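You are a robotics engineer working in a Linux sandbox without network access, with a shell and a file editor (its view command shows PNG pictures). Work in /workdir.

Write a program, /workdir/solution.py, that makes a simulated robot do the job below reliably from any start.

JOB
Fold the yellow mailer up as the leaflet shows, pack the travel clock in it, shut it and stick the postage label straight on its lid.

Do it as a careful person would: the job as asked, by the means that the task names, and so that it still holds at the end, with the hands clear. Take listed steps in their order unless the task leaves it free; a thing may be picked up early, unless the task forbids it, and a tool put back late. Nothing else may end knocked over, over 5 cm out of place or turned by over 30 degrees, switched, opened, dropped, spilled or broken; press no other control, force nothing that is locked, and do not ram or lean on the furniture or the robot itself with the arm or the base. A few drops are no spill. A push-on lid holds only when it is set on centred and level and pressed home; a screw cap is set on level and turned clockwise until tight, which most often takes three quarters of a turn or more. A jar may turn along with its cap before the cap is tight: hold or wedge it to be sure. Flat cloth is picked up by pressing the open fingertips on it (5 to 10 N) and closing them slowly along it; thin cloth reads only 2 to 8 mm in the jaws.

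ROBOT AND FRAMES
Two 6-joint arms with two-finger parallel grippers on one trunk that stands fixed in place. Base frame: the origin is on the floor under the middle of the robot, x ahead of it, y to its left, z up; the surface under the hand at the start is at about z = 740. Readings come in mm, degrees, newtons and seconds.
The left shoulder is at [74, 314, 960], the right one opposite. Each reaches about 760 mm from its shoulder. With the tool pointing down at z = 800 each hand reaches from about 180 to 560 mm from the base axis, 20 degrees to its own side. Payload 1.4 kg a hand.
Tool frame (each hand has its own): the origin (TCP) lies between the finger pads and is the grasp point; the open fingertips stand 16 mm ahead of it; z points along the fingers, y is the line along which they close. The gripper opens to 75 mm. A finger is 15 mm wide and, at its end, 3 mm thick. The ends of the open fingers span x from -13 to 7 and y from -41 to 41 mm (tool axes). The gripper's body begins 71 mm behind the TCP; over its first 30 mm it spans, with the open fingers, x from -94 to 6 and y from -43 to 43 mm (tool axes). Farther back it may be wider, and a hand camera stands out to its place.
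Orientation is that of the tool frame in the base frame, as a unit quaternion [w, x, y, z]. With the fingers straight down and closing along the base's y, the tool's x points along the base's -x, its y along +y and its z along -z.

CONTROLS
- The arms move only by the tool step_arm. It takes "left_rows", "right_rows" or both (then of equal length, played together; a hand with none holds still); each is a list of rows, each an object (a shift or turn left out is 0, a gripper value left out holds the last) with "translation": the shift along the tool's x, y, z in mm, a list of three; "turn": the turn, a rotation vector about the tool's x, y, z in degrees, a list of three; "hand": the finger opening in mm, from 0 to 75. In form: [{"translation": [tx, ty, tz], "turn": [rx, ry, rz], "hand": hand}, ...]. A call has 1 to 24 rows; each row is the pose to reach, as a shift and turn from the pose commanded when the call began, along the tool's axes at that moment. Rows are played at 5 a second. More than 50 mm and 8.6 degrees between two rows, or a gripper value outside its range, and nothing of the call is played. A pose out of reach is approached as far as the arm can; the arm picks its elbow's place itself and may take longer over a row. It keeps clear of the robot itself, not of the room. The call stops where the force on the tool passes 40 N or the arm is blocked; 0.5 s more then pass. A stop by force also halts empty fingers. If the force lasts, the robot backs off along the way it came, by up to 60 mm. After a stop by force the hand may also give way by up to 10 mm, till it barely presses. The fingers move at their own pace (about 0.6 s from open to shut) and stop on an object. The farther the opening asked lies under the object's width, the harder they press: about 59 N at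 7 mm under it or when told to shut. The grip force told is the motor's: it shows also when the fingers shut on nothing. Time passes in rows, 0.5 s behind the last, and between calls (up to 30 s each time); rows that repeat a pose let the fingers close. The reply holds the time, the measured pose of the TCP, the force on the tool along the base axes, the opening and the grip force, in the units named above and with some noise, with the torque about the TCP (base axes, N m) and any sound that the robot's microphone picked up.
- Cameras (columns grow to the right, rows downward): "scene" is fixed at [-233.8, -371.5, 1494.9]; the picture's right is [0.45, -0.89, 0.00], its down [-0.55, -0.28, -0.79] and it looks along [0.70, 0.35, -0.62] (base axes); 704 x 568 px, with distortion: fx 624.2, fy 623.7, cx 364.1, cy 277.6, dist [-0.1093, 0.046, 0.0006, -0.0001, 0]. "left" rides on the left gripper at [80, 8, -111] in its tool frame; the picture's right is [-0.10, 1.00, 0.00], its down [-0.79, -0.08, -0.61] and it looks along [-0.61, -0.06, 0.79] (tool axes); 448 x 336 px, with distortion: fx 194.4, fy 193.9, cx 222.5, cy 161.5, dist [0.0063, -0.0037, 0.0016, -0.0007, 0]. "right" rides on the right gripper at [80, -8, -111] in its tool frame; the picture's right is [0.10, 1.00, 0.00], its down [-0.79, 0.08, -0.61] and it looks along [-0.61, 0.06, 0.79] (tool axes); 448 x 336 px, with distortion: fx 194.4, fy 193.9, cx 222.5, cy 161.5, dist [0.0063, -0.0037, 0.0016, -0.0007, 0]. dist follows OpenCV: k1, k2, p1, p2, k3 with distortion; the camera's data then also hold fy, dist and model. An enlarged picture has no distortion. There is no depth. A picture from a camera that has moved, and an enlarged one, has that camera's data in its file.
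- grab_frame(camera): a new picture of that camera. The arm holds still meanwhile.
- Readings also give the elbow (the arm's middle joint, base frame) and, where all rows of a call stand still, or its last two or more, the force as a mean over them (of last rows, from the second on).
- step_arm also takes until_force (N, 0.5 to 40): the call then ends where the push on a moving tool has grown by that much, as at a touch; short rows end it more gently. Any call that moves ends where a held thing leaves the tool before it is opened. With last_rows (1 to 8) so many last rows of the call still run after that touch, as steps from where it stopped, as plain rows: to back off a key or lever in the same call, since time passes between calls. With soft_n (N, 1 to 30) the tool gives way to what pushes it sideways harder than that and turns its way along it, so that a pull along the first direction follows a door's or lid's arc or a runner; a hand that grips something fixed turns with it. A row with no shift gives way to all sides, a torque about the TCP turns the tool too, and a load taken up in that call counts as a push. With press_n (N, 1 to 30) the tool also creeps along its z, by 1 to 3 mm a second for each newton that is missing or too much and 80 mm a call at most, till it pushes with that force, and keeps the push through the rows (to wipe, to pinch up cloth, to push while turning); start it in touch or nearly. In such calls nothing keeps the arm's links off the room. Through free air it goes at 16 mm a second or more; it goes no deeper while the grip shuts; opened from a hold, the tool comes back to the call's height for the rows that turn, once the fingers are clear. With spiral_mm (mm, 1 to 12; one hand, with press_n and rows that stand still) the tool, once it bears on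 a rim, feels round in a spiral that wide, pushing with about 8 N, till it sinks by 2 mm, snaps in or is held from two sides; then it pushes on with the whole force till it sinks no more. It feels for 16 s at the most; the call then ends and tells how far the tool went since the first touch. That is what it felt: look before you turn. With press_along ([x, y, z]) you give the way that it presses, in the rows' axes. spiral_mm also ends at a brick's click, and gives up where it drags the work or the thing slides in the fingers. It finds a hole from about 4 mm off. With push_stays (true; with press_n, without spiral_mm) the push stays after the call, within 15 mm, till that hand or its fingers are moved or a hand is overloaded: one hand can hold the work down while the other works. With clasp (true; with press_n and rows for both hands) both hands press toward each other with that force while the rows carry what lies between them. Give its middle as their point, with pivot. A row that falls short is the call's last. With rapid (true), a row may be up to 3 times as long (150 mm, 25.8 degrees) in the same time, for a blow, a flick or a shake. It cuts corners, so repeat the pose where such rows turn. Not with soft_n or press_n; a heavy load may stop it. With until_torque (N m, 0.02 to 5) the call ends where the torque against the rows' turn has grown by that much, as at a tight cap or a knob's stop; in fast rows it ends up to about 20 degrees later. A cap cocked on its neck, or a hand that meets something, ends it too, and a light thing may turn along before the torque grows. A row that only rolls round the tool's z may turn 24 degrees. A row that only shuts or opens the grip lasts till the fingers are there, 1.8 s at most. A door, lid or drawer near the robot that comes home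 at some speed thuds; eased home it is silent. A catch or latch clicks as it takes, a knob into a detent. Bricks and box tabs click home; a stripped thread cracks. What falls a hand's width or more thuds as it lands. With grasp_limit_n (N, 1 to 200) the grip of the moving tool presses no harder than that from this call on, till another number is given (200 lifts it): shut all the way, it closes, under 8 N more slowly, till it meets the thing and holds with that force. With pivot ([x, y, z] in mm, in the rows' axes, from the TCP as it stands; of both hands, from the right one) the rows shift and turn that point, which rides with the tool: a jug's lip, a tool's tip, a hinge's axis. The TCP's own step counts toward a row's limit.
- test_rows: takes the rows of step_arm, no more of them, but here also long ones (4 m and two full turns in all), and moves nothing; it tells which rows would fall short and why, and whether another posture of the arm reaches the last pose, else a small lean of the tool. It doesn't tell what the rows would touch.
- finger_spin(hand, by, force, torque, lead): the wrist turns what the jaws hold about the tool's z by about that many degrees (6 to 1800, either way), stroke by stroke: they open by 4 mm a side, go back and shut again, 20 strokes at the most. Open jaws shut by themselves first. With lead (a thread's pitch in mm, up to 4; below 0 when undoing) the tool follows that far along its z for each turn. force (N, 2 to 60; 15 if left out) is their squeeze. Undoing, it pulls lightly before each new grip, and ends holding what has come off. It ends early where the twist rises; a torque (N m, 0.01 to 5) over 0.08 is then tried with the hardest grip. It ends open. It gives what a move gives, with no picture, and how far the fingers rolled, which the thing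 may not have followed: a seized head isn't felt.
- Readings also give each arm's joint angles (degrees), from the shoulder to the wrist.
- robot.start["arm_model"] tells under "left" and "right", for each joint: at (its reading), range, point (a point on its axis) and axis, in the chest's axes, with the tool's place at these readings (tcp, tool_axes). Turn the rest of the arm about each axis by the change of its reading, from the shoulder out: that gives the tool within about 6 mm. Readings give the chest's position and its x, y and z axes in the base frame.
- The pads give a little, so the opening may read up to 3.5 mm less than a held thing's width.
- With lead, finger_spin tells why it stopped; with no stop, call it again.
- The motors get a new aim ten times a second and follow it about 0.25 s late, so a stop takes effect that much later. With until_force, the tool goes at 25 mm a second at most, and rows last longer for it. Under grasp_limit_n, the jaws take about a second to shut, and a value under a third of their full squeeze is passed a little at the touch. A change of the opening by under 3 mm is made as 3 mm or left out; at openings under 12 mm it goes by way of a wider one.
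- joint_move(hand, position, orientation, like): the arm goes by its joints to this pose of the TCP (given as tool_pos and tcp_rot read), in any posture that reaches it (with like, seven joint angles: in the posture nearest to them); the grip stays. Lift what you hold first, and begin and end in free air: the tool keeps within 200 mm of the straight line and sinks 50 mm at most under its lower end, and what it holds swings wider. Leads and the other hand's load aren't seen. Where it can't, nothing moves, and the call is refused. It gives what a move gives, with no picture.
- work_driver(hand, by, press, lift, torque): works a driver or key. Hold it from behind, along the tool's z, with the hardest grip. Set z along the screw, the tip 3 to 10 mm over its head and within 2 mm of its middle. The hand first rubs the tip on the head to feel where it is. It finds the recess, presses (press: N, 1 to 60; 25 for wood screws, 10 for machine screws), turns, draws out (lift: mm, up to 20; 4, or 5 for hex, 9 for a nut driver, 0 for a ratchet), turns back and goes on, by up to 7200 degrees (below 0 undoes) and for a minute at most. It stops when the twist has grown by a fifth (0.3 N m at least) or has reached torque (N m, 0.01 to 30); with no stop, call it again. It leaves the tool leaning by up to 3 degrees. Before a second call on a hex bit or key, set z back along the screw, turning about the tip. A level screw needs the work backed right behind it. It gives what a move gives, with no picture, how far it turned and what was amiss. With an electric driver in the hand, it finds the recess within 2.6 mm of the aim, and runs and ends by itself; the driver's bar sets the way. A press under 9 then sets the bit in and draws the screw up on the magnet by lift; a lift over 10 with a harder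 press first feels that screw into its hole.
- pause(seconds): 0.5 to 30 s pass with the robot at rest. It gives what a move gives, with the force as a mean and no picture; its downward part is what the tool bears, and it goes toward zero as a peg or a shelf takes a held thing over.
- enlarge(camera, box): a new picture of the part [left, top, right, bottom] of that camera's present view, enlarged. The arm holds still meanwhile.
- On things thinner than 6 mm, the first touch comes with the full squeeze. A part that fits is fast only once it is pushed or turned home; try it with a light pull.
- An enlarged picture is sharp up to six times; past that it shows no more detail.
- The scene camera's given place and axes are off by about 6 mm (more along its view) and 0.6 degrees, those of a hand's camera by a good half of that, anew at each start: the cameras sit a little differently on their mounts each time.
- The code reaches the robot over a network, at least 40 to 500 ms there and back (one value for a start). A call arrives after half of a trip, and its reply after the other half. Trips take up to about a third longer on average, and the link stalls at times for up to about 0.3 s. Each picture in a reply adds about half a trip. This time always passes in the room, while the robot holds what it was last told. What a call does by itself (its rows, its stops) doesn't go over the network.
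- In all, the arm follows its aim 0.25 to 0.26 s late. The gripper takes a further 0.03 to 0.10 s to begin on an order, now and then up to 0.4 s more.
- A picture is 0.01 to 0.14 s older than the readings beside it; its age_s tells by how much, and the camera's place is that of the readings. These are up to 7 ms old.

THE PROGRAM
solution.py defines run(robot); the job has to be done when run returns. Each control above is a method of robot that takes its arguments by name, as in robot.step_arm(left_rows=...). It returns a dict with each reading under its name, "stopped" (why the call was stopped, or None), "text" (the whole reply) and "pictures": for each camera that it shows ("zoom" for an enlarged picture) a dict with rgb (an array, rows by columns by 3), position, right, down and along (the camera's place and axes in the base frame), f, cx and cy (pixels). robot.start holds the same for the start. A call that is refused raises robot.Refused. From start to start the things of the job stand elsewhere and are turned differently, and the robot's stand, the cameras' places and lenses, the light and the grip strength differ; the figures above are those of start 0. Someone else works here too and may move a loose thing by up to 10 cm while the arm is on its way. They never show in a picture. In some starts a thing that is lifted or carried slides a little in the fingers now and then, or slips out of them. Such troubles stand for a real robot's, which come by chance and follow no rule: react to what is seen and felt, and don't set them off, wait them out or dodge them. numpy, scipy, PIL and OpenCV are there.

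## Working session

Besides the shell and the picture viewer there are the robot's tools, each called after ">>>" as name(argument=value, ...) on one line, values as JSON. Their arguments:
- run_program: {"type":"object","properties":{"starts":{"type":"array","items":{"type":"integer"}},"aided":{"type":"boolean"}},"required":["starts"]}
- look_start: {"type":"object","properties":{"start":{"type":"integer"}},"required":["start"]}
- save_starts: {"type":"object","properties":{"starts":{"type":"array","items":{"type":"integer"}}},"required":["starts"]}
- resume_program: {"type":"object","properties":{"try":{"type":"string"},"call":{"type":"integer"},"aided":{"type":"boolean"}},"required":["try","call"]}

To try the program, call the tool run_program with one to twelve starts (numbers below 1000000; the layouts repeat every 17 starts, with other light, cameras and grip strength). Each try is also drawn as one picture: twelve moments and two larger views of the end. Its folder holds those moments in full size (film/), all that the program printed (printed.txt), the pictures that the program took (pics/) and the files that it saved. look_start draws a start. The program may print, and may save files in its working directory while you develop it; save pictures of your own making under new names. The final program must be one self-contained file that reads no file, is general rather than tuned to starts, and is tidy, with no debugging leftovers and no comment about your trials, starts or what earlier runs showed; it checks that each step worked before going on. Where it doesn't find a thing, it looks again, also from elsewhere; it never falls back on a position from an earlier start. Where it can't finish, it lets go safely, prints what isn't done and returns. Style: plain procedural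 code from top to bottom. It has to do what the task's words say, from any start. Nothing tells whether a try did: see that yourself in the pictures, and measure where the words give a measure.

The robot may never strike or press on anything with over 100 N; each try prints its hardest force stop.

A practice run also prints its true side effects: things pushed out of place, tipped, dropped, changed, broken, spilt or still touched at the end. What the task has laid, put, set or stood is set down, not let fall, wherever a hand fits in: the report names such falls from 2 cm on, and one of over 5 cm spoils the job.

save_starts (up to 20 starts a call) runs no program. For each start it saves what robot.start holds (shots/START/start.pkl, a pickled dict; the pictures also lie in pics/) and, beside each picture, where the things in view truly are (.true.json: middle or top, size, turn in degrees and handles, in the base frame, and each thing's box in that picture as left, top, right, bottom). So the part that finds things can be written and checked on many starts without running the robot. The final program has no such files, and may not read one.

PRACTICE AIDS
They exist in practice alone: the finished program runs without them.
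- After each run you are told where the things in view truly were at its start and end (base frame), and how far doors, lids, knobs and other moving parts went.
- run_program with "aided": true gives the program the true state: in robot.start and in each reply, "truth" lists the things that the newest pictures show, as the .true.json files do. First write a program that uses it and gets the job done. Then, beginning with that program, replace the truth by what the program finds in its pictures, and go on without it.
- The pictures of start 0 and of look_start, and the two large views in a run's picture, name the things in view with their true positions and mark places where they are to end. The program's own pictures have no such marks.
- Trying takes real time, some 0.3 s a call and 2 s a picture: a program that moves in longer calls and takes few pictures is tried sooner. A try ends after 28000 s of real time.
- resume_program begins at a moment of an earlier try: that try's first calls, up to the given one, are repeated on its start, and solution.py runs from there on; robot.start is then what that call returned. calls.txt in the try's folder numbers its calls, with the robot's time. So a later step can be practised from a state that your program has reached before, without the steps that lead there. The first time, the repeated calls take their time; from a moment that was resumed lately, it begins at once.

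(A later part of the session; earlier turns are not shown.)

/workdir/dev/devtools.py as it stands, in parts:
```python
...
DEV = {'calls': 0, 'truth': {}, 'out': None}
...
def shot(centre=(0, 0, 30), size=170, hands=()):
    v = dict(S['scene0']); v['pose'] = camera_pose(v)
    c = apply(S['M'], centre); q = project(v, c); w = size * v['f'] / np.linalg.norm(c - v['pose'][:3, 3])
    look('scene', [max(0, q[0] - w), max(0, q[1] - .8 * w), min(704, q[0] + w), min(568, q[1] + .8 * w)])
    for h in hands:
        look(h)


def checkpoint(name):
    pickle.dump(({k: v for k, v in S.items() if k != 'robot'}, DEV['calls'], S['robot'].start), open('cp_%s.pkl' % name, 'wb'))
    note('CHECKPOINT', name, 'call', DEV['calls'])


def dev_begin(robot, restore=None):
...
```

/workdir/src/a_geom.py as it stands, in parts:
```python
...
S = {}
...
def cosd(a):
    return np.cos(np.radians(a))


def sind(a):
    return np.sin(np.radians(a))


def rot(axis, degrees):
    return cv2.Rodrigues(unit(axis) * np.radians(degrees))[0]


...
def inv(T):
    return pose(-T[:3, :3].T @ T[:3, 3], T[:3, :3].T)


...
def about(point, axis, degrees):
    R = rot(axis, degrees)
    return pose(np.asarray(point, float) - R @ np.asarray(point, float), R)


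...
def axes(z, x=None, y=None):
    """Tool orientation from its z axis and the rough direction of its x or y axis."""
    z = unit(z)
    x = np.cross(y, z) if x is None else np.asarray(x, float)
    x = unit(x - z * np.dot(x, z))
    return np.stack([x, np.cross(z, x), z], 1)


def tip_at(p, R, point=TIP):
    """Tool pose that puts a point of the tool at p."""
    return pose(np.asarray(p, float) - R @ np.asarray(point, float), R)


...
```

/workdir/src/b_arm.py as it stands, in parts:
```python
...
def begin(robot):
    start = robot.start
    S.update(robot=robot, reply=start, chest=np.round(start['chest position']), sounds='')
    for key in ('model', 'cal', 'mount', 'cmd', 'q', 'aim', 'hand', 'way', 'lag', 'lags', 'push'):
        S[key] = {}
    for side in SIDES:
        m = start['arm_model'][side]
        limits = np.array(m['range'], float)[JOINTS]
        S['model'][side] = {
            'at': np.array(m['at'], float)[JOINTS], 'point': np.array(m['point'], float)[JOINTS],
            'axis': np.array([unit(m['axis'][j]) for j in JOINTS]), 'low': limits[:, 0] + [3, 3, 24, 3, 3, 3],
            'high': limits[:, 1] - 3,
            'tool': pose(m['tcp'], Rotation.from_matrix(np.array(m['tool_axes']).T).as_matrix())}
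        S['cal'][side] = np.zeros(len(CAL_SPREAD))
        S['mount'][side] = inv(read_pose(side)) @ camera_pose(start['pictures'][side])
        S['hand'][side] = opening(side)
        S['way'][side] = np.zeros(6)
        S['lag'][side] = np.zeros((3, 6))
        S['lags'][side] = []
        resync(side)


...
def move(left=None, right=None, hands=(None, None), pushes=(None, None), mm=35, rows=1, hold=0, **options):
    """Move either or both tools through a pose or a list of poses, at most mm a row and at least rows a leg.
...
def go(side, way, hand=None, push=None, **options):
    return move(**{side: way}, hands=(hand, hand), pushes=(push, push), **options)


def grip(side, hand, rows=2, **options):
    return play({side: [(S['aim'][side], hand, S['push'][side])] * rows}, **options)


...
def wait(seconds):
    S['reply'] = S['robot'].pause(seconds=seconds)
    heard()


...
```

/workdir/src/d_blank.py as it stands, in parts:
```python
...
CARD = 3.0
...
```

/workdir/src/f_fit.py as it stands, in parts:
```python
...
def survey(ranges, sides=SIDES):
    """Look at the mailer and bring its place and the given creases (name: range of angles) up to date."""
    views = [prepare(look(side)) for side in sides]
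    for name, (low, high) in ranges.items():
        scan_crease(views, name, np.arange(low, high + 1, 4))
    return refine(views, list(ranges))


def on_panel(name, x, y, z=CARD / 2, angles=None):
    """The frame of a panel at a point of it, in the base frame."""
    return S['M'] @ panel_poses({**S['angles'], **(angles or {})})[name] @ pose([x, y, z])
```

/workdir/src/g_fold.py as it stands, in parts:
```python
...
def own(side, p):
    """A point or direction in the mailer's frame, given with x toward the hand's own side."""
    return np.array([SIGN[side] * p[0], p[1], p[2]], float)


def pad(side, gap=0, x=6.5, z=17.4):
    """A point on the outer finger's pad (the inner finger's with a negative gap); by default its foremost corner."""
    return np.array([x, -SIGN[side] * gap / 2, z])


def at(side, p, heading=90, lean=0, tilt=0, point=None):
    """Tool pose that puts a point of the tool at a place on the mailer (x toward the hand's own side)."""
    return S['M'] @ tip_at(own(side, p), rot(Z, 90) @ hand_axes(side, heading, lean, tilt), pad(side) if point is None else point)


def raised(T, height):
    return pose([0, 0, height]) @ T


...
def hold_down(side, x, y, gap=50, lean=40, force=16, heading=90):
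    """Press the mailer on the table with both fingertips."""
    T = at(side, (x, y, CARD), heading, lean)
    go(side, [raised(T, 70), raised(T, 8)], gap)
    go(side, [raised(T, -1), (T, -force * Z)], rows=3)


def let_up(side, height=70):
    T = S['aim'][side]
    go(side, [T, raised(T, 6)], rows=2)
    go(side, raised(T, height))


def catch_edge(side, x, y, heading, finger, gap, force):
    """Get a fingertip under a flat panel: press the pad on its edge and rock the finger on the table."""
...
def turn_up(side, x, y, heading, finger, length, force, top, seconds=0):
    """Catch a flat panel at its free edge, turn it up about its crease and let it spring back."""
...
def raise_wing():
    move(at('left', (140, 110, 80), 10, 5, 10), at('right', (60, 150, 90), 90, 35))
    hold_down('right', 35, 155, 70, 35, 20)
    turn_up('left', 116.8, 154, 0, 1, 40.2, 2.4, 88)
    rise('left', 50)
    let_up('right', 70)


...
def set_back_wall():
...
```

```bash
cd /workdir && cat src/f_fit.py src/g_fold.py
```

```text
# ---------------------------------------------------------------- following the mailer's shape

NAMES = list(PANELS)


def panel_map():
    """The number of the panel at each square millimetre of the flat blank."""
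    raster = np.full((501, 501), -1, np.int32)
    for k, name in enumerate(NAMES):
        cv2.fillPoly(raster, [np.int32(np.array(PANELS[name][3]) + 250.5)], k)
    return raster


PANEL_MAP = panel_map()


def panel_at(points):
    cell = np.clip(points[..., :2] + 250.5, 0, 500).astype(int)
    return PANEL_MAP[cell[..., 1], cell[..., 0]]


def panel_edges():
    """Points on all panels' outlines: place, outward normal, panel, and the crease that they lie on or -1."""
    rows = np.array([[*e, k] for k, name in enumerate(NAMES) for e in edge_points(PANELS[name][3], 5)])
    own, beyond = rows[:, 4].astype(int), panel_at(rows[:, :2] + 3.5 * rows[:, 2:4])
    parents = np.array([NAMES.index(PANELS[name][0] or 'floor') for name in NAMES])
    crease = np.where(beyond < 0, -1, np.where(parents[own] == beyond, own, np.where(parents[beyond] == own, beyond, -1)))
    return np.c_[rows[:, :2], np.full(len(rows), CARD / 2)], np.c_[rows[:, 2:4], np.zeros(len(rows))], own, crease


EDGE, EDGE_OUT, EDGE_PANEL, EDGE_CREASE = panel_edges()


def fill_convex(mask, view, points, value=1):
    c = apply(inv(view['pose']), points)
    if (c[:, 2] > 5).any():
        cv2.fillConvexPoly(mask, cv2.convexHull(np.int32(np.round(pixels(view, c)))), value)


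def hand_mask(view):
    """Where the two hands are in a picture."""
    mask = np.zeros(view['rgb'].shape[:2], np.uint8)
    for side, (T, gap, _) in view['tools'].items():
        for k, part in enumerate(hand_parts(gap)):
            if side != view['name'] or k not in (1, 2):
                fill_convex(mask, view, apply(T, part))
    return cv2.dilate(mask, np.ones((7, 7), np.uint8))


def prepare(view):
    rgb = view['rgb'].astype(np.float32)
    tint = cv2.GaussianBlur(rgb[..., :2].mean(2) - rgb[..., 2], (0, 0), .6)
    view['yellow'], view['hands'] = yellow_mask(view), hand_mask(view)
    view['tint'] = tint / (np.median(tint[view['yellow']]) if view['yellow'].any() else 100)
    return view


def placed_edges(angles, faces, chosen=slice(None)):
    """The edge points on the given faces (+1: the inside) and their outward normals, in the mailer's frame."""
    T = np.array(list(panel_poses(angles).values()))[EDGE_PANEL[chosen]]
    points = EDGE[chosen] + np.outer(faces, Z) * CARD / 2
    return np.einsum('nij,nj->ni', T[:, :3, :3], points) + T[:, :3, 3], np.einsum('nij,nj->ni', T[:, :3, :3], EDGE_OUT[chosen])


def shown_edges(view, M, angles):
    """The edge points that a picture should show: their numbers, faces, pixels and outward directions."""
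    eye, backs = apply(inv(M), view['pose'][:3, 3]), [inv(T) for T in panel_poses(angles).values()]
    eyes = np.array([apply(B, eye) for B in backs]) - Z * CARD / 2
    faces = np.sign(eyes[EDGE_PANEL, 2])
    points, out = placed_edges(angles, faces)
    bent = np.array([abs(angles.get(name, 0)) > 30 for name in NAMES] + [True])
    ok = bent[EDGE_CREASE] & (np.abs(eyes[EDGE_PANEL, 2]) > .15 * np.linalg.norm(points - eye, axis=1))
    for k, B in enumerate(backs):
        p = apply(B, points) - Z * CARD / 2
        crossing = p + (eyes[k] - p) * (p[:, 2] / (p[:, 2] - eyes[k, 2] + 1e-9))[:, None]
        ok &= ~((p[:, 2] * eyes[k, 2] < 0) & (panel_at(crossing) == k))
    C = inv(view['pose']) @ M
    q = pixels(view, apply(C, points))
    ok &= (apply(C, points)[:, 2] > 20) & (q > 4).all(1) & (q < np.array(view['tint'].shape[::-1]) - 5).all(1)
    chosen = np.nonzero(ok)[0]
    chosen = chosen[view['hands'][np.int32(q[chosen, 1]), np.int32(q[chosen, 0])] == 0]
    points, out, q = points[chosen], out[chosen], q[chosen]
    face_normals = np.array([B[2, :3] for B in backs])[EDGE_PANEL[chosen]]
    normal = (pixels(view, apply(C, points + np.cross(face_normals, out))) - q)[:, ::-1] * [-1, 1] * faces[chosen, None]
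    return chosen, faces[chosen], q, normal / (np.linalg.norm(normal, axis=1)[:, None] + 1e-9)


def edge_steps(view, q, normal, reach):
    """Along each normal, where the yellow falls off most steeply, and by how much."""
    steps = np.arange(-reach - 1, reach + 1.1, .5)
    t = sample(view['tint'], q[:, None] + steps[:, None] * normal[:, None])
    fall = t[:, :-4] - t[:, 4:]
    return strongest(np.maximum(fall, -.6 * fall * (t[:, :-4] > .45)) * (1 - .3 * np.abs(steps[2:-2]) / reach), steps[2:-2])


def outline_match(view, M, angles):
    """How well the mailer's shape covers the yellow in a picture, from 0 to 1."""
    mask = np.zeros(view['yellow'][::2, ::2].shape, np.uint8)
    for name, T in panel_poses(angles).items():
        corners = apply(M @ T, [(x, y, CARD / 2) for x, y in PANELS[name][3]])
        cv2.fillPoly(mask, [np.int32(project(view, corners) * 4)], 1, shift=3)
    free = view['hands'][::2, ::2] == 0
    mask, yellow = (mask > 0) & free, view['yellow'][::2, ::2] & free
    return (mask & yellow).sum() / ((mask | yellow).sum() + 1)


def edge_match(view, M, angles):
    _, _, q, normal = shown_edges(view, M, angles)
    return (np.minimum(edge_steps(view, q, normal, 2)[1], .3) - .08).sum() / .22 if len(q) else 0


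def scan_crease(views, name, candidates):
    """Set a crease to the angle that fits the pictures best."""
    def score(angle):
        angles = {**S['angles'], name: angle}
        return sum(edge_match(v, S['M'], angles) + 400 * outline_match(v, S['M'], angles) for v in views)
    S['angles'][name] = float(max(candidates, key=score))


def refine(views, names, reaches=(10, 6, 4, 3), spread=8):
    """Fit the mailer's place and the named creases to the edges in the pictures. Gives the share of edges found."""
    M0, angles0 = S['M'], dict(S['angles'])
    x = np.zeros(3 + len(names) + 6 * len(views))
    scale = np.r_[20, 20, 10, [spread] * len(names), np.outer([1 + v['load'] / 2 for v in views], [.7, .7, .7, .2, .2, .2]).ravel()]

    def unpack(x):
        cameras = [v['pose'] @ twist(d) for v, d in zip(views, x[3 + len(names):].reshape(-1, 6))]
        return M0 @ flat(*x[:3], z=0), {**angles0, **{n: angles0.get(n, 0) + d for n, d in zip(names, x[3:])}}, cameras

    def misses(x):
        M, angles, cameras = unpack(x)
        return np.concatenate([((pixels(v, apply(inv(C) @ M, placed_edges(angles, faces, chosen)[0])) - q) * normal).sum(1)
                               for v, C, (chosen, faces, q, normal) in zip(views, cameras, found)])
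    for reach in reaches:
        M, angles, cameras = unpack(x)
        found, shown = [], 1
        for view, C in zip(views, cameras):
            chosen, faces, q, normal = shown_edges({**view, 'pose': C}, M, angles)
            shift, height = edge_steps(view, q, normal, reach)
            found.append([a[height > .12] for a in (chosen, faces, q + shift[:, None] * normal, normal)])
            shown += len(chosen)
        r = misses(x)
        jac = np.array([(misses(x + .01 * e) - r) / .01 for e in np.eye(len(x))]).T
        step = np.zeros(len(x))
        for width in np.geomspace(reach, max(.6, reach / 5), 8):
            w = 1 / (1 + ((r + jac @ step) / width) ** 2) ** 2
            step = -np.linalg.solve(jac.T * w @ jac + np.diag(2 / scale ** 2), jac.T @ (w * r) + 2 * x / scale ** 2)
        x = x + step
    S['M'], S['angles'], _ = unpack(x)
    share = (np.abs(misses(x)) < 1).sum() / shown
    fitted(share, shown, x[:3], names)
    return share


def survey(ranges, sides=SIDES):
    """Look at the mailer and bring its place and the given creases (name: range of angles) up to date."""
    views = [prepare(look(side)) for side in sides]
    for name, (low, high) in ranges.items():
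        scan_crease(views, name, np.arange(low, high + 1, 4))
    return refine(views, list(ranges))


def on_panel(name, x, y, z=CARD / 2, angles=None):
    """The frame of a panel at a point of it, in the base frame."""
    return S['M'] @ panel_poses({**S['angles'], **(angles or {})})[name] @ pose([x, y, z])


# ---------------------------------------------------------------- folding

def own(side, p):
    """A point or direction in the mailer's frame, given with x toward the hand's own side."""
    return np.array([SIGN[side] * p[0], p[1], p[2]], float)


def pad(side, gap=0, x=6.5, z=17.4):
    """A point on the outer finger's pad (the inner finger's with a negative gap); by default its foremost corner."""
    return np.array([x, -SIGN[side] * gap / 2, z])


def at(side, p, heading=90, lean=0, tilt=0, point=None):
    """Tool pose that puts a point of the tool at a place on the mailer (x toward the hand's own side)."""
    return S['M'] @ tip_at(own(side, p), rot(Z, 90) @ hand_axes(side, heading, lean, tilt), pad(side) if point is None else point)


def raised(T, height):
    return pose([0, 0, height]) @ T


def rise(side, height, hand=None):
    go(side, raised(S['aim'][side], height), hand)


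def parked(side):
    return at(side, (220, 30, 140), 80, 0)


def hold_down(side, x, y, gap=50, lean=40, force=16, heading=90):
    """Press the mailer on the table with both fingertips."""
    T = at(side, (x, y, CARD), heading, lean)
    go(side, [raised(T, 70), raised(T, 8)], gap)
    go(side, [raised(T, -1), (T, -force * Z)], rows=3)


def let_up(side, height=70):
    T = S['aim'][side]
    go(side, [T, raised(T, 6)], rows=2)
    go(side, raised(T, height))


def catch_edge(side, x, y, heading, finger, gap, force):
    """Get a fingertip under a flat panel: press the pad on its edge and rock the finger on the table."""
    inward = finger * np.array([-cosd(heading), -sind(heading), 0])
    push = own(side, force * inward)

    def stance(past, z, lean=0, tilt=10, turn=10):
        return at(side, np.array([x, y, z]) + past * inward, heading + finger * turn, lean, finger * tilt, pad(side, finger * gap))
    go(side, [stance(-9, 50), stance(-7, 8)], gap)
    go(side, [stance(-7, -1), stance(2, -1), (stance(-1, 0), push - 2.5 * Z)], mm=4, rows=2)
    go(side, [(stance(-1, 0, 22, 10, 9), push - Z), (stance(1, 0, 38, 26, 0), push)])
    return inward


def turn_up(side, x, y, heading, finger, length, force, top, seconds=0):
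    """Catch a flat panel at its free edge, turn it up about its crease and let it spring back."""
    gap = 40
    inward = catch_edge(side, x, y, heading, finger, gap, force + 3.6)

    def stance(a, load=1):
        out, along = sind(a) * Z - cosd(a) * inward, cosd(a) * Z + sind(a) * inward
        p = np.array([x, y, CARD / 2]) + length * inward + (length - np.interp(a, [45, 85], [5, 10])) * out - 2 * along
        push = np.interp(a, [0, 130], [.75, 1.3]) * along - np.interp(a, [20, 45, 85], [1.1, .7, 0]) * out
        tilt = finger * np.interp(a, [50, 95, 130], [26, 0, -10])
        return at(side, p, heading, 38, tilt, pad(side, finger * gap)), own(side, load * force * push)
    go(side, [stance(a) for a in np.linspace(25, top, int(top / 12))], mm=6)
    if seconds:
        wait(seconds)
    way = [stance(a * top, load) for a, load in ((.85, .6), (.7, .3), (.55, 0), (.35, 0))]
    go(side, way + [pose(S['M'][:3, :3] @ own(side, -22 * inward)) @ way[-1][0]], rows=2)


def reach_axes(side, places):
    """An orientation, as upright as may be, in which the shut fingertips reach all these places."""
    for lean in (10, 0, 22, 34):
        for heading in (30, 60, 5):
            R = hand_axes(side, heading, lean)
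            if all(wrist_points(side, tip_at(p + z * Z, R)) is not None for p in places for z in (0, 70)):
                return R
    raise Failed('a place is out of reach of the %s hand' % side)


def slide_blank(goal):
    """Drag the flat blank to a place with two fingertips. It follows them by about 70 %, so go in strokes."""
    pairs = np.array([[(-110, 0, CARD), (110, 0, CARD)], [(0, 150, CARD), (0, -40, CARD)]])
    for _ in range(10):
        pair = max([*pairs, *pairs[:, ::-1]], key=lambda pair: (S['M'][:3, :3] @ (pair[0] - pair[1]))[1])
        here = apply(S['M'], pair)
        miss = np.linalg.norm(apply(goal, pair) - here, axis=1).max()
        if miss < 9:
            return
        ways = apply(between(S['M'], goal, min(1, 80 / miss)), pair) - here
        downs, strokes = [], []
        for side, p, d in zip(SIDES, here, ways):
            R = reach_axes(side, [p - .2 * d, p + 1.2 * d + 10 * unit(d)])
            A, B = tip_at(p - .2 * d, R, pad(side)), tip_at(p + 1.2 * d, R, pad(side))
            push = S['M'][:3, :3].T @ (2.2 * d / max(np.linalg.norm(d), 8) - 6 * Z)
            downs.append([raised(A, 60), raised(A, 8)])
            strokes.append([(A, -6 * Z), (A, push), (B, push), (B, -4 * Z), raised(B, 12)])
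        move(*downs, hands=(0, 0))
        move(*strokes, mm=15, rows=2)
        find_blank()
    raise Failed('the flat mailer could not be slid to the working place')


def raise_front_wall():
    go('right', at('right', (110, -70, 90), 80, 10))
    hold_down('left', 35, 55, 70, 40, 30)
    turn_up('right', 45, -99.6, 90, -1, 48.1, 4, 142, 7)
    go('right', [at('right', (70, -70, 90), 80, 20), parked('right')])
    let_up('left', 40)


def raise_wing():
    move(at('left', (140, 110, 80), 10, 5, 10), at('right', (60, 150, 90), 90, 35))
    hold_down('right', 35, 155, 70, 35, 20)
    turn_up('left', 116.8, 154, 0, 1, 40.2, 2.4, 88)
    rise('left', 50)
    let_up('right', 70)


def raise_back_wall():
    def handle(a, x=92, load=0):
        T = on_panel('left wing', -x, 158, angles={'back': a}) @ tip_at([0, 0, 0], rot(Z, 4) @ axes(X, x=-Y))
        return T, load * np.array([0, -sind(a), cosd(a)])
    hold_down('right', 0, -5, 60, 38, 16)
    go('left', [handle(0, 135), handle(0)], 22, mm=20)
    grip('left', 0)
    go('left', [handle(a, load=1.8) for a in (15, 32, 50, 68)], mm=15, hold=10)
    go('left', [handle(50), handle(35)], mm=15)
    grip('left', 22)
    go('left', handle(35, 150))
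    let_up('right', 90)


def set_back_wall():
    def behind(a, x=86):
        r, drop = (133, 20) if a < 90 else (113, 0)
        T = at('right', (x, 56 + r * cosd(a), r * sind(a) - drop), np.interp(a, [45, 90], [90, 100]), 38)
        return T, np.interp(a - rest, [0, 15, 100], [0, 1.6, 2.1]) * np.array([0, -sind(max(a, 90)), cosd(max(a, 90))])
    rest = S['angles']['back']
    first = pose(S['M'][:3, 1] * 16) @ behind(rest)[0]
    move(at('left', (180, 0, 90), 90, 35), [at('right', (120, 40, 120), 90, 38), pose(S['M'][:3, :3] @ [25, 0, 55]) @ first])
    hold_down('left', 172, 0, 70, 35, 25)
    go('right', first, 0)
    look('right')
    go('right', [behind(a) for a in np.linspace(rest, 90, 5)], mm=15)
    go('right', [behind(a) for a in np.linspace(102, 148, 4)], mm=15)
    look('right'); look('left')
    wait(7)
    go('right', [(behind(a)[0], None) for a in (130, 110, 90, 68)] + [behind(68, 140)[0]], mm=20)
    let_up('left')
```

```bash
cd /workdir && cat dev/devtools.py dev/x.py dev/t.py mk dry nt show
```

```text
import pickle, os, sys, time
np.set_printoptions(suppress=True, precision=2, linewidth=200)
DEV = {'calls': 0, 'truth': {}, 'out': None}
SHORT = {'front wall': 'F', 'back wall': 'B', 'lid': 'L', 'tuck flap': 'T'}
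for _s in ('left', 'right'):
    for _n, _k in (('outer wall', 'o'), ('wall top', 't'), ('inner wall', 'i'), ('front ear', 'fe'), ('back ear', 'be'), ('lid wing', 'w')):
        SHORT[_s + ' ' + _n] = _s[0] + _k


def note(*a):
    if DEV['out'] is None:
        DEV['out'] = open('notes.txt', 'a')
    print(*a, file=DEV['out'], flush=True)


class Spy:
    def __init__(self, robot):
        self.robot = robot; self.start = robot.start; self.Refused = robot.Refused
        self.take(robot.start)

    def take(self, r):
        DEV['truth'] = {t['name']: t for t in r.get('truth', [])}
        DEV.setdefault('things', {}).update({n: t for n, t in DEV['truth'].items() if n in ('travel clock', 'label feeder', 'postage label')})

    def __getattr__(self, name):
        def call(**kw):
            r = getattr(self.robot, name)(**kw)
            DEV['calls'] += 1
            self.take(r)
            return r
        return call


def truth_text():
    T = DEV['truth']
    if 'yellow mailer' not in T:
        return ''
    m = T['yellow mailer']
    head = 'M %g %g %g y%g t%g ' % (*m['centre'], m['yaw'], m['tilt'])
    head, DEV['head'] = head if head != DEV.get('head') else '', head
    return head + '| ' + ' '.join('%s=%d' % (k, round(T['yellow mailer ' + n]['now'])) for n, k in SHORT.items() if 'yellow mailer ' + n in T and abs(T['yellow mailer ' + n]['now']) > .6)


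def truth_M():
    m = DEV['truth']['yellow mailer']
    return flat(m['centre'][0], m['centre'][1], m['yaw'])


def heard():
    r = S['reply']
    known = ('time', 'left_', 'right_', 'chest', 'left joints allow', 'right joints allow')
    extra = [l for l in r['text'].split('\n') if not l.startswith(known)]
    if 'M' in S:
        Mi = inv(S['M'])
        o = '#%d t%.0f ' % (DEV['calls'], r['time'])
        for side in SIDES:
            P = DEV.get('point', {}).get(side, TIP)
            p = apply(Mi @ tool(side), P)
            moved = np.linalg.norm(p - DEV.get(side, 0)) > .6 or np.abs(S['cmd'][side] - DEV.get(side + 'c', 0)).max() > .01 or abs(opening(side) - DEV.get(side + 'o', 0)) > .5
            if moved:
                DEV[side] = p; DEV[side + 'c'] = S['cmd'][side]; DEV[side + 'o'] = opening(side)
                o += '%s(%.1f %.1f %.1f) e(%.1f %.1f %.1f) f(%.1f %.1f %.0f) o%.1f ' % (side[0].upper(), *p, *(p - apply(Mi @ S['aim'][side], P)), *felt(side), opening(side))
        note(o, truth_text(), warnings(), *extra)
    if DEV.get('strict') and (r['stopped'] or 'out of reach' in r['text']):
        raise SystemExit('stopped')


def keep(view):
    d = {k: v for k, v in view.items()}
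    d['rgb'] = cv2.imencode('.png', view['rgb'])[1]
    d['truth'] = DEV['truth']; d['M'] = S.get('M'); d['angles'] = dict(S.get('angles', {}))
    os.makedirs('views', exist_ok=True)
    pickle.dump(d, open('views/%04d_%s.pkl' % (DEV['calls'], view['name']), 'wb'))


def shot(centre=(0, 0, 30), size=170, hands=()):
    v = dict(S['scene0']); v['pose'] = camera_pose(v)
    c = apply(S['M'], centre); q = project(v, c); w = size * v['f'] / np.linalg.norm(c - v['pose'][:3, 3])
    look('scene', [max(0, q[0] - w), max(0, q[1] - .8 * w), min(704, q[0] + w), min(568, q[1] + .8 * w)])
    for h in hands:
        look(h)


def checkpoint(name):
    pickle.dump(({k: v for k, v in S.items() if k != 'robot'}, DEV['calls'], S['robot'].start), open('cp_%s.pkl' % name, 'wb'))
    note('CHECKPOINT', name, 'call', DEV['calls'])


def dev_begin(robot, restore=None):
    spy = Spy(robot)
    if restore:
        state, DEV['calls'], spy.start = pickle.load(open('/workdir/runs/%s/cp_%s.pkl' % restore, 'rb'))
        S.update(state); S['robot'] = spy
    else:
        begin(spy)
        S['scene0'] = robot.start['pictures']['scene']


def zoom(side, p, size=40):
    v = dict(S['robot'].start['pictures'][side])
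    v['pose'] = camera_pose(v) if side == 'scene' else tool(side) @ twist(S['cal'][side][12:18]) @ S['mount'][side]
    c = apply(S['M'], p); q = project(v, c); w = max(size * v['f'] / np.linalg.norm(c - v['pose'][:3, 3]), 20)
    H, W = v['rgb'].shape[:2]
    w = min(w, W / 2 - 1)
    q = np.clip(q, [w, .75 * w], [W - w, H - .75 * w])
    return look(side, [q[0] - w, q[1] - .75 * w, q[0] + w, q[1] + .75 * w])


TRUE = {'front': 'front wall', 'back': 'back wall', 'lid': 'lid', 'tuck': 'tuck flap'}
for _s in ('left', 'right'):
    for _n, _k in (('outer wall', 'outer'), ('wall top', 'top'), ('inner wall', 'inner'), ('front ear',) * 2, ('back ear',) * 2, ('lid wing', 'wing')):
        TRUE[_s + ' ' + _k] = _s + ' ' + _n


def fitted(share, shown, d, names):
    T = DEV['truth']
    note('  fit %.2f/%d d(%.1f %.1f %.1f)' % (share, shown, *d), ' '.join('%s=%.0f/%s' % (SHORT[TRUE[n]], S['angles'][n], '%.0f' % T['yellow mailer ' + TRUE[n]]['now'] if 'yellow mailer ' + TRUE[n] in T else '') for n in names))


def felt(side):
    q = joints(side)
    T, p, a = chain(side, q)
    goal = T @ inv(read_pose(side)) @ S['cmd'][side]
    c = q.copy()
    for _ in range(5):
        U, p2, a2 = chain(side, c)
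        c += np.linalg.lstsq(np.c_[np.radians(np.cross(a2, U[:3, 3] - p2)), a2].T, np.r_[goal[:3, 3] - U[:3, 3], rotvec(goal[:3, :3] @ U[:3, :3].T)], rcond=1e-3)[0]
    behind = c - q - S['lag'][side][1] * weight_torque(side, q) - S['lag'][side][2] - S['lag'][side][0] * S['way'][side]
    give = np.degrees(np.cross(a, apply(T, TIP) - p) / 1000 / STIFFNESS[:, None])
    return S['M'][:3, :3].T @ np.linalg.lstsq(give, behind, rcond=None)[0]


def cloud(gap):
    key = ('cloud', round(gap))
    if key not in DEV:
        out = []
        for part in hand_parts(gap):
            c = part.reshape(2, 2, 2, 3)
            n = [2 + int(np.linalg.norm(np.diff(c, axis=k), axis=3).max() / 9) for k in range(3)]
            w = [np.c_[1 - np.linspace(0, 1, k), np.linspace(0, 1, k)] for k in n]
            g = np.einsum('ia,jb,kc,abcd->ijkd', *w, c)
            m = np.ones(n, bool); m[1:-1, 1:-1, 1:-1] = False
            out.append(g[m])
        DEV[key] = np.concatenate(out)
    return DEV[key]


def warn(key, value):
    w = DEV.setdefault('warn', {})
    w[key] = min(w.get(key, 1e9), value)


def warnings():
    return ' '.join('!%s=%.0f' % kv for kv in DEV.pop('warn', {}).items())


def planned(goals):
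    from scipy.spatial import cKDTree
    P = {}
    for side in SIDES:
        T, gap = goals[side][:2] if side in goals else (S['aim'][side], None)
        gap = S['hand'][side] if gap is None else gap
        c = cloud(gap)
        U, p, a = true_chain(side, S['q'][side], S['cal'][side], weight_torque(side, S['q'][side]))
        ball = np.array([unit(v) for v in np.random.RandomState(0).randn(40, 3)]) * 45
        P[side] = np.concatenate([apply(T, c)] + [ball + x for x in (p[4] - 15 * a[4], p[3], (p[3] + p[4]) / 2, (2 * p[3] + p[2]) / 3)])
        if side in goals:
            short = np.linalg.norm(untwist(inv(U) @ T))
            if short > 2:
                warn(side[0] + 'short', -short)
            low = P[side][:len(c)][c[:, 2] < -30, 2].min() - TABLE
            if low < 10:
                warn(side[0] + 'table', low)
            x = np.r_[P[side][P[side][:, 2] < 850, 0], 999].min()
            if x < 165:
                warn(side[0] + 'slab', x)
            for name, t in DEV.get('things', {}).items():
                d = np.linalg.norm(np.maximum(np.abs(apply(inv(flat(*t['centre'][:2], t['yaw'], t['centre'][2])), P[side])) - np.array(t['size']) / 2, 0), axis=1).min()
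                if d < 10:
                    warn(side[0] + name.split()[1], d)
    d = cKDTree(P['left']).query(P['right'], distance_upper_bound=30)[0].min()
    if d < 14:
        warn('hands', d)


def okay(side, T, gap=0, floor=8):
    c = hand_parts(gap).reshape(-1, 3)
    return apply(T, c[c[:, 2] < -30])[:, 2].min() > TABLE + floor and wrist_points(side, T, gap) is not None


def span(values, test):
    good = [v for v in values if test(v)]
    return '%d..%d' % (good[0], good[-1]) if good else '-'


def run(robot):
    dev_begin(robot,('027_start8','placed'))
    DEV['strict']=1
    S['angles']={'left wing':45,'back':58} if 'DRY' in globals() else {}
    DEV['point']={'left':pad('left',40),'right':pad('right',-40)}
    raise_front_wall()
    survey({'front':(0,96)})
    checkpoint('front')
    raise_wing()
    survey({'left wing':(0,80)})
    checkpoint('wing')
    if S['angles']['left wing']<30: return
    DEV['point']={}
    raise_back_wall()
    survey({'back':(0,80),'lid':(-8,20),'left wing':(20,70)})
    checkpoint('lid')
    if S['angles']['back']<45: return
    set_back_wall()
    survey({'back':(50,96),'lid':(-8,20),'left wing':(20,70),'right wing':(-8,20)})
    checkpoint('back')
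def ang(n):
    t=DEV['truth'].get('yellow mailer '+TRUE[n])
    return t['now'] if t else np.nan
def trial(side,name,x,y,heading,finger,force,down,keys):
    gap=40
    inward = finger * np.array([-cosd(heading), -sind(heading), 0])
    push = own(side, force * inward)
    def stance(past, z, lean, tilt, turn):
        T=at(side, np.array([x, y, 0]) + past * inward, heading + finger * turn, lean, finger * tilt, pad(side, finger * gap, 6.5))
        return raised(T,z)
    o='f%d d%d %s:'%(force,down,str(keys).replace(' ',''))
    def log():
        p=own(side,apply(inv(S['M'])@tool(side),pad(side,finger*gap)))-[x,y,0]
        n=own(side,(inv(S['M'])@tool(side))[:3,1]*SIGN[side]*finger)
        return ' [%.1f in%.1f z%.1f t%.0f y%.0f]'%(ang(name),p@inward,p[2],np.degrees(np.arcsin(n[2])),finger*np.degrees(np.cross(inward,n)[2]))
    k=keys[0]
    go(side,[stance(-8,15,*k),stance(-6,6,*k)],gap)
    go(side,[stance(-6,-1,*k),stance(3,-1,*k),(stance(0,0,*k),push-down*Z)],mm=4,rows=2); o+=log()
    go(side,(stance(0,0,*keys[1]),push-down/2*Z)); o+=log()
    go(side,(stance(1,1,*keys[2]),push)); o+=log()
    note(o)
    go(side,[stance(-3,1,*keys[2]),stance(-8,3,38,20,0)],rows=2)
def run(robot):
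    global heard
    dev_begin(robot,('027_start8','placed'))
    heard=lambda:None
    go('right', at('right', (110, -70, 90), 80, 10))
    hold_down('left', 35, 55, 70, 40, 30)
    for f,d in ((7,2),(7,6)):
      for a in (((0,10,10),(20,10,10),(38,26,0)),((0,4,10),(20,4,10),(38,24,0)),((0,2,5),(20,2,3),(38,18,-5)),((0,6,16),(20,6,10),(38,24,-5)),((0,-3,8),(20,0,5),(38,20,0))):
        trial('right','front',45,-100,90,-1,f,d,a)
#!/bin/bash
cd /workdir; cat src/[a-y]_*.py dev/devtools.py dev/${1:-x}.py > solution.py; python3 -c "import solution"; date
#!/usr/bin/env python3
"""./dry [x]: play dev/x.py's motions without a robot and print reach and clearance warnings."""
import sys,os,glob,traceback
os.chdir('/tmp')
for f in sorted(glob.glob('/workdir/src/[a-y]_*.py'))+['/workdir/dev/devtools.py','/workdir/dev/%s.py'%(sys.argv[1:] or ['x'])[0]]: exec(compile(open(f).read(),f,'exec'))
note=print; DRY=1
def play(paths,**o):
    n=max(map(len,paths.values())); DEV['rows']=DEV.get('rows',0)+n+4
    for i in range(n):
        g={s:p[min(i,len(p)-1)] for s,p in paths.items()}
        for s in g:
            command(s,g[s][0],g[s][2])
            if g[s][1] is not None: S['hand'][s]=g[s][1]
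        planned(g)
    for s in paths: S['aim'][s],_,S['push'][s]=paths[s][-1]
    w=warnings()
    if w: print(' '.join('%s:%d'%(f.name,f.lineno) for f in traceback.extract_stack() if f.name not in ('play','move','go','<module>')),w)
    return True
felt=lambda s:np.zeros(3)
tool=lambda s:S['aim'][s]
opening=lambda s:S['hand'][s]
for n in ('look','prepare','zoom','shot','checkpoint','wait','learn_lag','scan_crease','survey'): globals()[n]=lambda *a,**k:None
refine=lambda *a,**k:1
import types
run(types.SimpleNamespace(start={},Refused=ValueError))
print('seconds',DEV.get('rows',0)/5)
#!/bin/bash
cd /workdir; d=$(ls -d runs/* | tail -1); [ -n "$1" ] && d=$(ls -d runs/$(printf %03d $1)_start${2:-*} | head -1); echo $d; date; cat $d/notes.txt | cut -c1-200; tail -5 $d/printed.txt
#!/usr/bin/env python3
import sys; sys.path.insert(0,'/workdir/dev')
from off import *
a=sys.argv[1:]+[None]*5
V=views(a[0],'*'+(a[1] or '').replace('all',''))
if a[2]: 
    lo,hi=map(int,a[2].split('-')); V=[v for v in V if lo<=v['n']<=hi]
cols=int(a[3] or 3); w=int(a[4] or 448)
ims=[]
for v in V:
    im=cv2.resize(v['rgb'],(w,w*3//4),interpolation=cv2.INTER_AREA if v['rgb'].shape[1]>w else cv2.INTER_CUBIC)
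    if v['name']!='scene': im=im[::-1,::-1].copy()
    cv2.putText(im,'%d %s'%(v['n'],v['name']),(3,14),0,.5,(255,0,0),1); ims.append(im)
save(montage(ims,cols,w,w*3//4))
```

```bash
cd /workdir && python3 - <<'E'
import re
s=open('src/g_fold.py').read()
a=s.index('def turn_up'); b=s.index('def reach_axes')
s=s[:a]+'''def turn_up(side, x, y, heading, finger, length, force, top, seconds=0, start=0):
    """Get a finger behind a panel's free edge, turn the panel up about its crease and let it spring back."""
    gap = 40
    inward = finger * np.array([-cosd(heading), -sind(heading), 0])

    def stance(a, load=1, back=0):
        out, along = sind(a) * Z - cosd(a) * inward, cosd(a) * Z + sind(a) * inward
        p = np.array([x, y, CARD / 2]) + (length - back) * inward + (length - np.interp(a, [45, 85], [5, 10])) * out - 2 * along
        push = np.interp(a, [0, 130], [.75, 1.3]) * along - np.interp(a, [20, 45, 85], [1.1, .7, 0]) * out
        tilt = finger * np.interp(a, [50, 95, 130], [26, 0, -10])
        return at(side, p, heading, 38, tilt, pad(side, finger * gap)), own(side, load * force * push)
    if start < 10:
        catch_edge(side, x, y, heading, finger, gap, force + 3.6)
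    else:
        first = max(start - 14, 5)
        outside = stance(first, 0, 14)[0]
        go(side, [raised(outside, 50), outside], gap)
        go(side, [stance(first, 0), stance(first + 3)], mm=6, rows=2)
    go(side, [stance(a) for a in np.linspace(max(25, start), top, int(top / 12))], mm=6)
    if seconds:
        wait(seconds)
    go(side, [stance(.85 * top, .6), stance(.7 * top, .3), stance(.55 * top, 0), stance(.35 * top, 0), stance(.35 * top, 0, 22)], rows=2)


'''+s[b:]
a=s.index('def raise_front_wall'); b=s.index('def raise_wing')
s=s[:a]+s[b:]
a=s.index('def raise_back_wall'); b=s.index('def set_back_wall')
s=s[:a]+'''def break_creases():
    """Lift the blank by its left wing against the held front wall, then against the held floor."""
    def handle(a, crease=51.5, x=92, load=0):
        T = S['M'] @ about([0, crease, CARD / 2], X, a) @ inv(S['M']) @ on_panel('left wing', -x, 158)
        return T @ tip_at([0, 0, 0], rot(Z, 4) @ axes(X, x=-Y)), load * np.array([0, -sind(a), cosd(a)])
    hold_down('right', 30, -70, 14, 38, 20)
    go('left', [handle(0, x=135), handle(0)], 22, mm=20)
    grip('left', 0)
    go('left', [handle(a, -51.5, load=1) for a in (15, 30, 45)], mm=25, hold=4)
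    shot(size=250)
    go('left', [handle(a, -51.5) for a in (32, 20)], mm=25)
    let_up('right', 50)
    go('left', handle(0), mm=25)
    hold_down('right', 0, 5, 50, 38, 16)
    go('left', [handle(a, load=1.8) for a in (15, 32, 50, 68)], mm=15, hold=10)
    go('left', [handle(50), handle(35)], mm=15)
    grip('left', 22)
    go('left', handle(35, x=150))
    let_up('right', 90)


def set_front_wall():
    move(at('left', (120, 20, 110), 90, 38), at('right', (110, -70, 90), 90, 38))
    hold_down('left', 40, 25, 30, 40, 25)
    turn_up('right', 45, -99.6, 90, -1, 48.1, 4, 142, 7, S['angles']['front'])
    go('right', at('right', (70, -70, 90), 80, 30))
    let_up('left', 70)


'''+s[b:]
open('src/g_fold.py','w').write(s)
s=open('src/b_arm.py').read()
s=s.replace("'lags', 'push'):","'lags', 'push', 'angles'):")
open('src/b_arm.py','w').write(s)
E
cat > dev/x.py <<'E'
def dry(**a):
    if 'DRY' in globals(): S['angles'].update({k.replace('_',' '):v for k,v in a.items()})
def run(robot):
    dev_begin(robot,('027_start8','placed'))
    DEV['strict']=1
    S['angles']={}
    DEV['point']={'left':pad('left',40)}
    raise_wing()
    survey({'left wing':(0,80)}); dry(left_wing=47)
    checkpoint('wing')
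    if S['angles']['left wing']<30: return
    DEV['point']={}
    break_creases()
    survey({'back':(0,80),'front':(0,60),'lid':(-8,20),'left wing':(20,70)}); dry(back=34,front=22)
    checkpoint('lid')
    if S['angles']['back']<22 or S['angles']['front']<12: return
    DEV['point']={'right':pad('right',-40)}
    set_front_wall()
    DEV['point']={}
    survey({'front':(0,96)})
    checkpoint('front')
    set_back_wall()
    survey({'back':(50,96),'lid':(-8,20),'left wing':(20,70),'right wing':(-8,20)})
    checkpoint('back')
E
./dry x
```

```text
run:18 set_front_wall:145 turn_up:72 !rslab=161
seconds 99.4
```

```bash
cd /workdir && sed -i 's/stance(first, 0, 14)/stance(first, 0, 9)/' src/g_fold.py && ./dry x && ./mk x
```

```text
seconds 99.2
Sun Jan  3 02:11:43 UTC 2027
```

>>> resume_program(try="027_start8", call=61, aided=true)

```text
start 8: the program ran to its end; ended at 193 s after 61 calls; force stops 0; side effects: none; picture: runs/036_start8/film.png
truly, at the start (base frame, mm): yellow mailer middle [394.0, 2.0, 741.0], turned -104.0 degrees; travel clock middle [454.0, 381.0, 752.0], turned -168.0 degrees; yellow mailer inside top [398.0, 1.0, 743.0], turned -104.0 degrees; postage label middle [493.0, -245.0, 815.0], turned -107.0 degrees; yellow mailer right inner wall middle [353.0, -159.0, 741.0], turned to 0.0 degrees (shut 90.0, open 0.0); yellow mailer right wall top middle [360.0, -134.0, 741.0], turned to 0.0 degrees (shut 90.0, open 0.0); yellow mailer right front ear middle [296.0, -84.0, 741.0], turned to -0.0 degrees (shut 90.0, open 0.0); yellow mailer right outer wall middle [367.0, -107.0, 741.0], turned to -0.0 degrees (shut 90.0, open 0.0); yellow mailer right back ear middle [440.0, -120.0, 741.0], turned to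 0.0 degrees (shut 90.0, open 0.0); yellow mailer front wall middle [321.0, 20.0, 741.0], turned to 0.0 degrees (shut 90.0, open 0.0); yellow mailer back wall middle [467.0, -17.0, 741.0], turned to -0.0 degrees (shut 90.0, open 0.0); yellow mailer right lid wing middle [517.0, -126.0, 741.0], turned to 0.0 degrees (shut 90.0, open 0.0); label feeder middle [532.0, -257.0, 777.0], turned -107.0 degrees; yellow mailer lid middle [539.0, -35.0, 741.0], turned to -0.0 degrees (shut 90.0, open 0.0); yellow mailer left front ear middle [348.0, 124.0, 741.0], turned to -0.0 degrees (shut 90.0, open 0.0); yellow mailer left outer wall middle [422.0, 111.0, 741.0], turned to -0.0 degrees (shut 90.0, open 0.0)
truly, at the end (base frame, mm): yellow mailer middle [358.0, 56.0, 741.0], turned -91.0 degrees; travel clock middle [454.0, 381.0, 752.0], turned -168.0 degrees; yellow mailer inside top [362.0, 55.0, 743.0], turned -91.0 degrees; yellow mailer right lid wing middle [417.0, -40.0, 840.0], turned to 1.4 degrees (shut 90.0, open 0.0); yellow mailer left inner wall middle [361.0, 222.0, 741.0], turned to 0.1 degrees (shut 90.0, open 0.0); yellow mailer left wall top middle [360.0, 195.0, 742.0], turned to -0.1 degrees (shut 90.0, open 0.0); yellow mailer left lid wing middle [411.0, 145.0, 841.0], turned to 36.6 degrees (shut 90.0, open 0.0); yellow mailer left back ear middle [415.0, 161.0, 764.0], turned to -0.8 degrees (shut 90.0, open 0.0); yellow mailer left outer wall middle [360.0, 168.0, 742.0], turned to 0.0 degrees (shut 90.0, open 0.0); yellow mailer right back ear middle [411.0, -53.0, 764.0], turned to -0.8 degrees (shut 90.0, open 0.0); yellow mailer left front ear middle [302.0, 164.0, 763.0], turned to -1.3 degrees (shut 90.0, open 0.0); yellow mailer lid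 middle [420.0, 54.0, 839.0], turned to 5.7 degrees (shut 90.0, open 0.0); yellow mailer right wall top middle [355.0, -84.0, 742.0], turned to 0.2 degrees (shut 90.0, open 0.0); yellow mailer tuck flap middle [424.0, 54.0, 909.0], turned to 0.0 degrees (shut 90.0, open 0.0); yellow mailer right inner wall middle [354.0, -111.0, 742.0], turned to -0.0 degrees (shut 90.0, open 0.0); yellow mailer right outer wall middle [355.0, -57.0, 741.0], turned to -0.0 degrees (shut 90.0, open 0.0)
truly, parts that move: yellow mailer right inner wall turns from 90 (shut) to 0 (open) degrees: 0 at the start, 0 to 0 on the way, -0 at the end; yellow mailer right wall top turns from 90 (shut) to 0 (open) degrees: 0 at the start, 0 to 0.2 on the way, 0.2 at the end; yellow mailer right front ear turns from 90 (shut) to 0 (open) degrees: -0 at the start, -2.1 to 0.1 on the way, -1.3 at the end; yellow mailer right outer wall turns from 90 (shut) to 0 (open) degrees: -0 at the start, -0 to 2.7 on the way, -0 at the end; yellow mailer right back ear turns from 90 (shut) to 0 (open) degrees: 0 at the start, -6.4 to 0.1 on the way, -0.8 at the end; yellow mailer front wall turns from 90 (shut) to 0 (open) degrees: 0 at the start, 0 to 135.4 on the way, 74.8 at the end; yellow mailer back wall turns from 90 (shut) to 0 (open) degrees: -0 at the start, -0 to 84.6 on the way, 84.6 at the end; yellow mailer right lid wing turns from 90 (shut) to 0 (open) degrees: 0 at the start, 0 to 6.8 on the way, 1.4 at the end
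```

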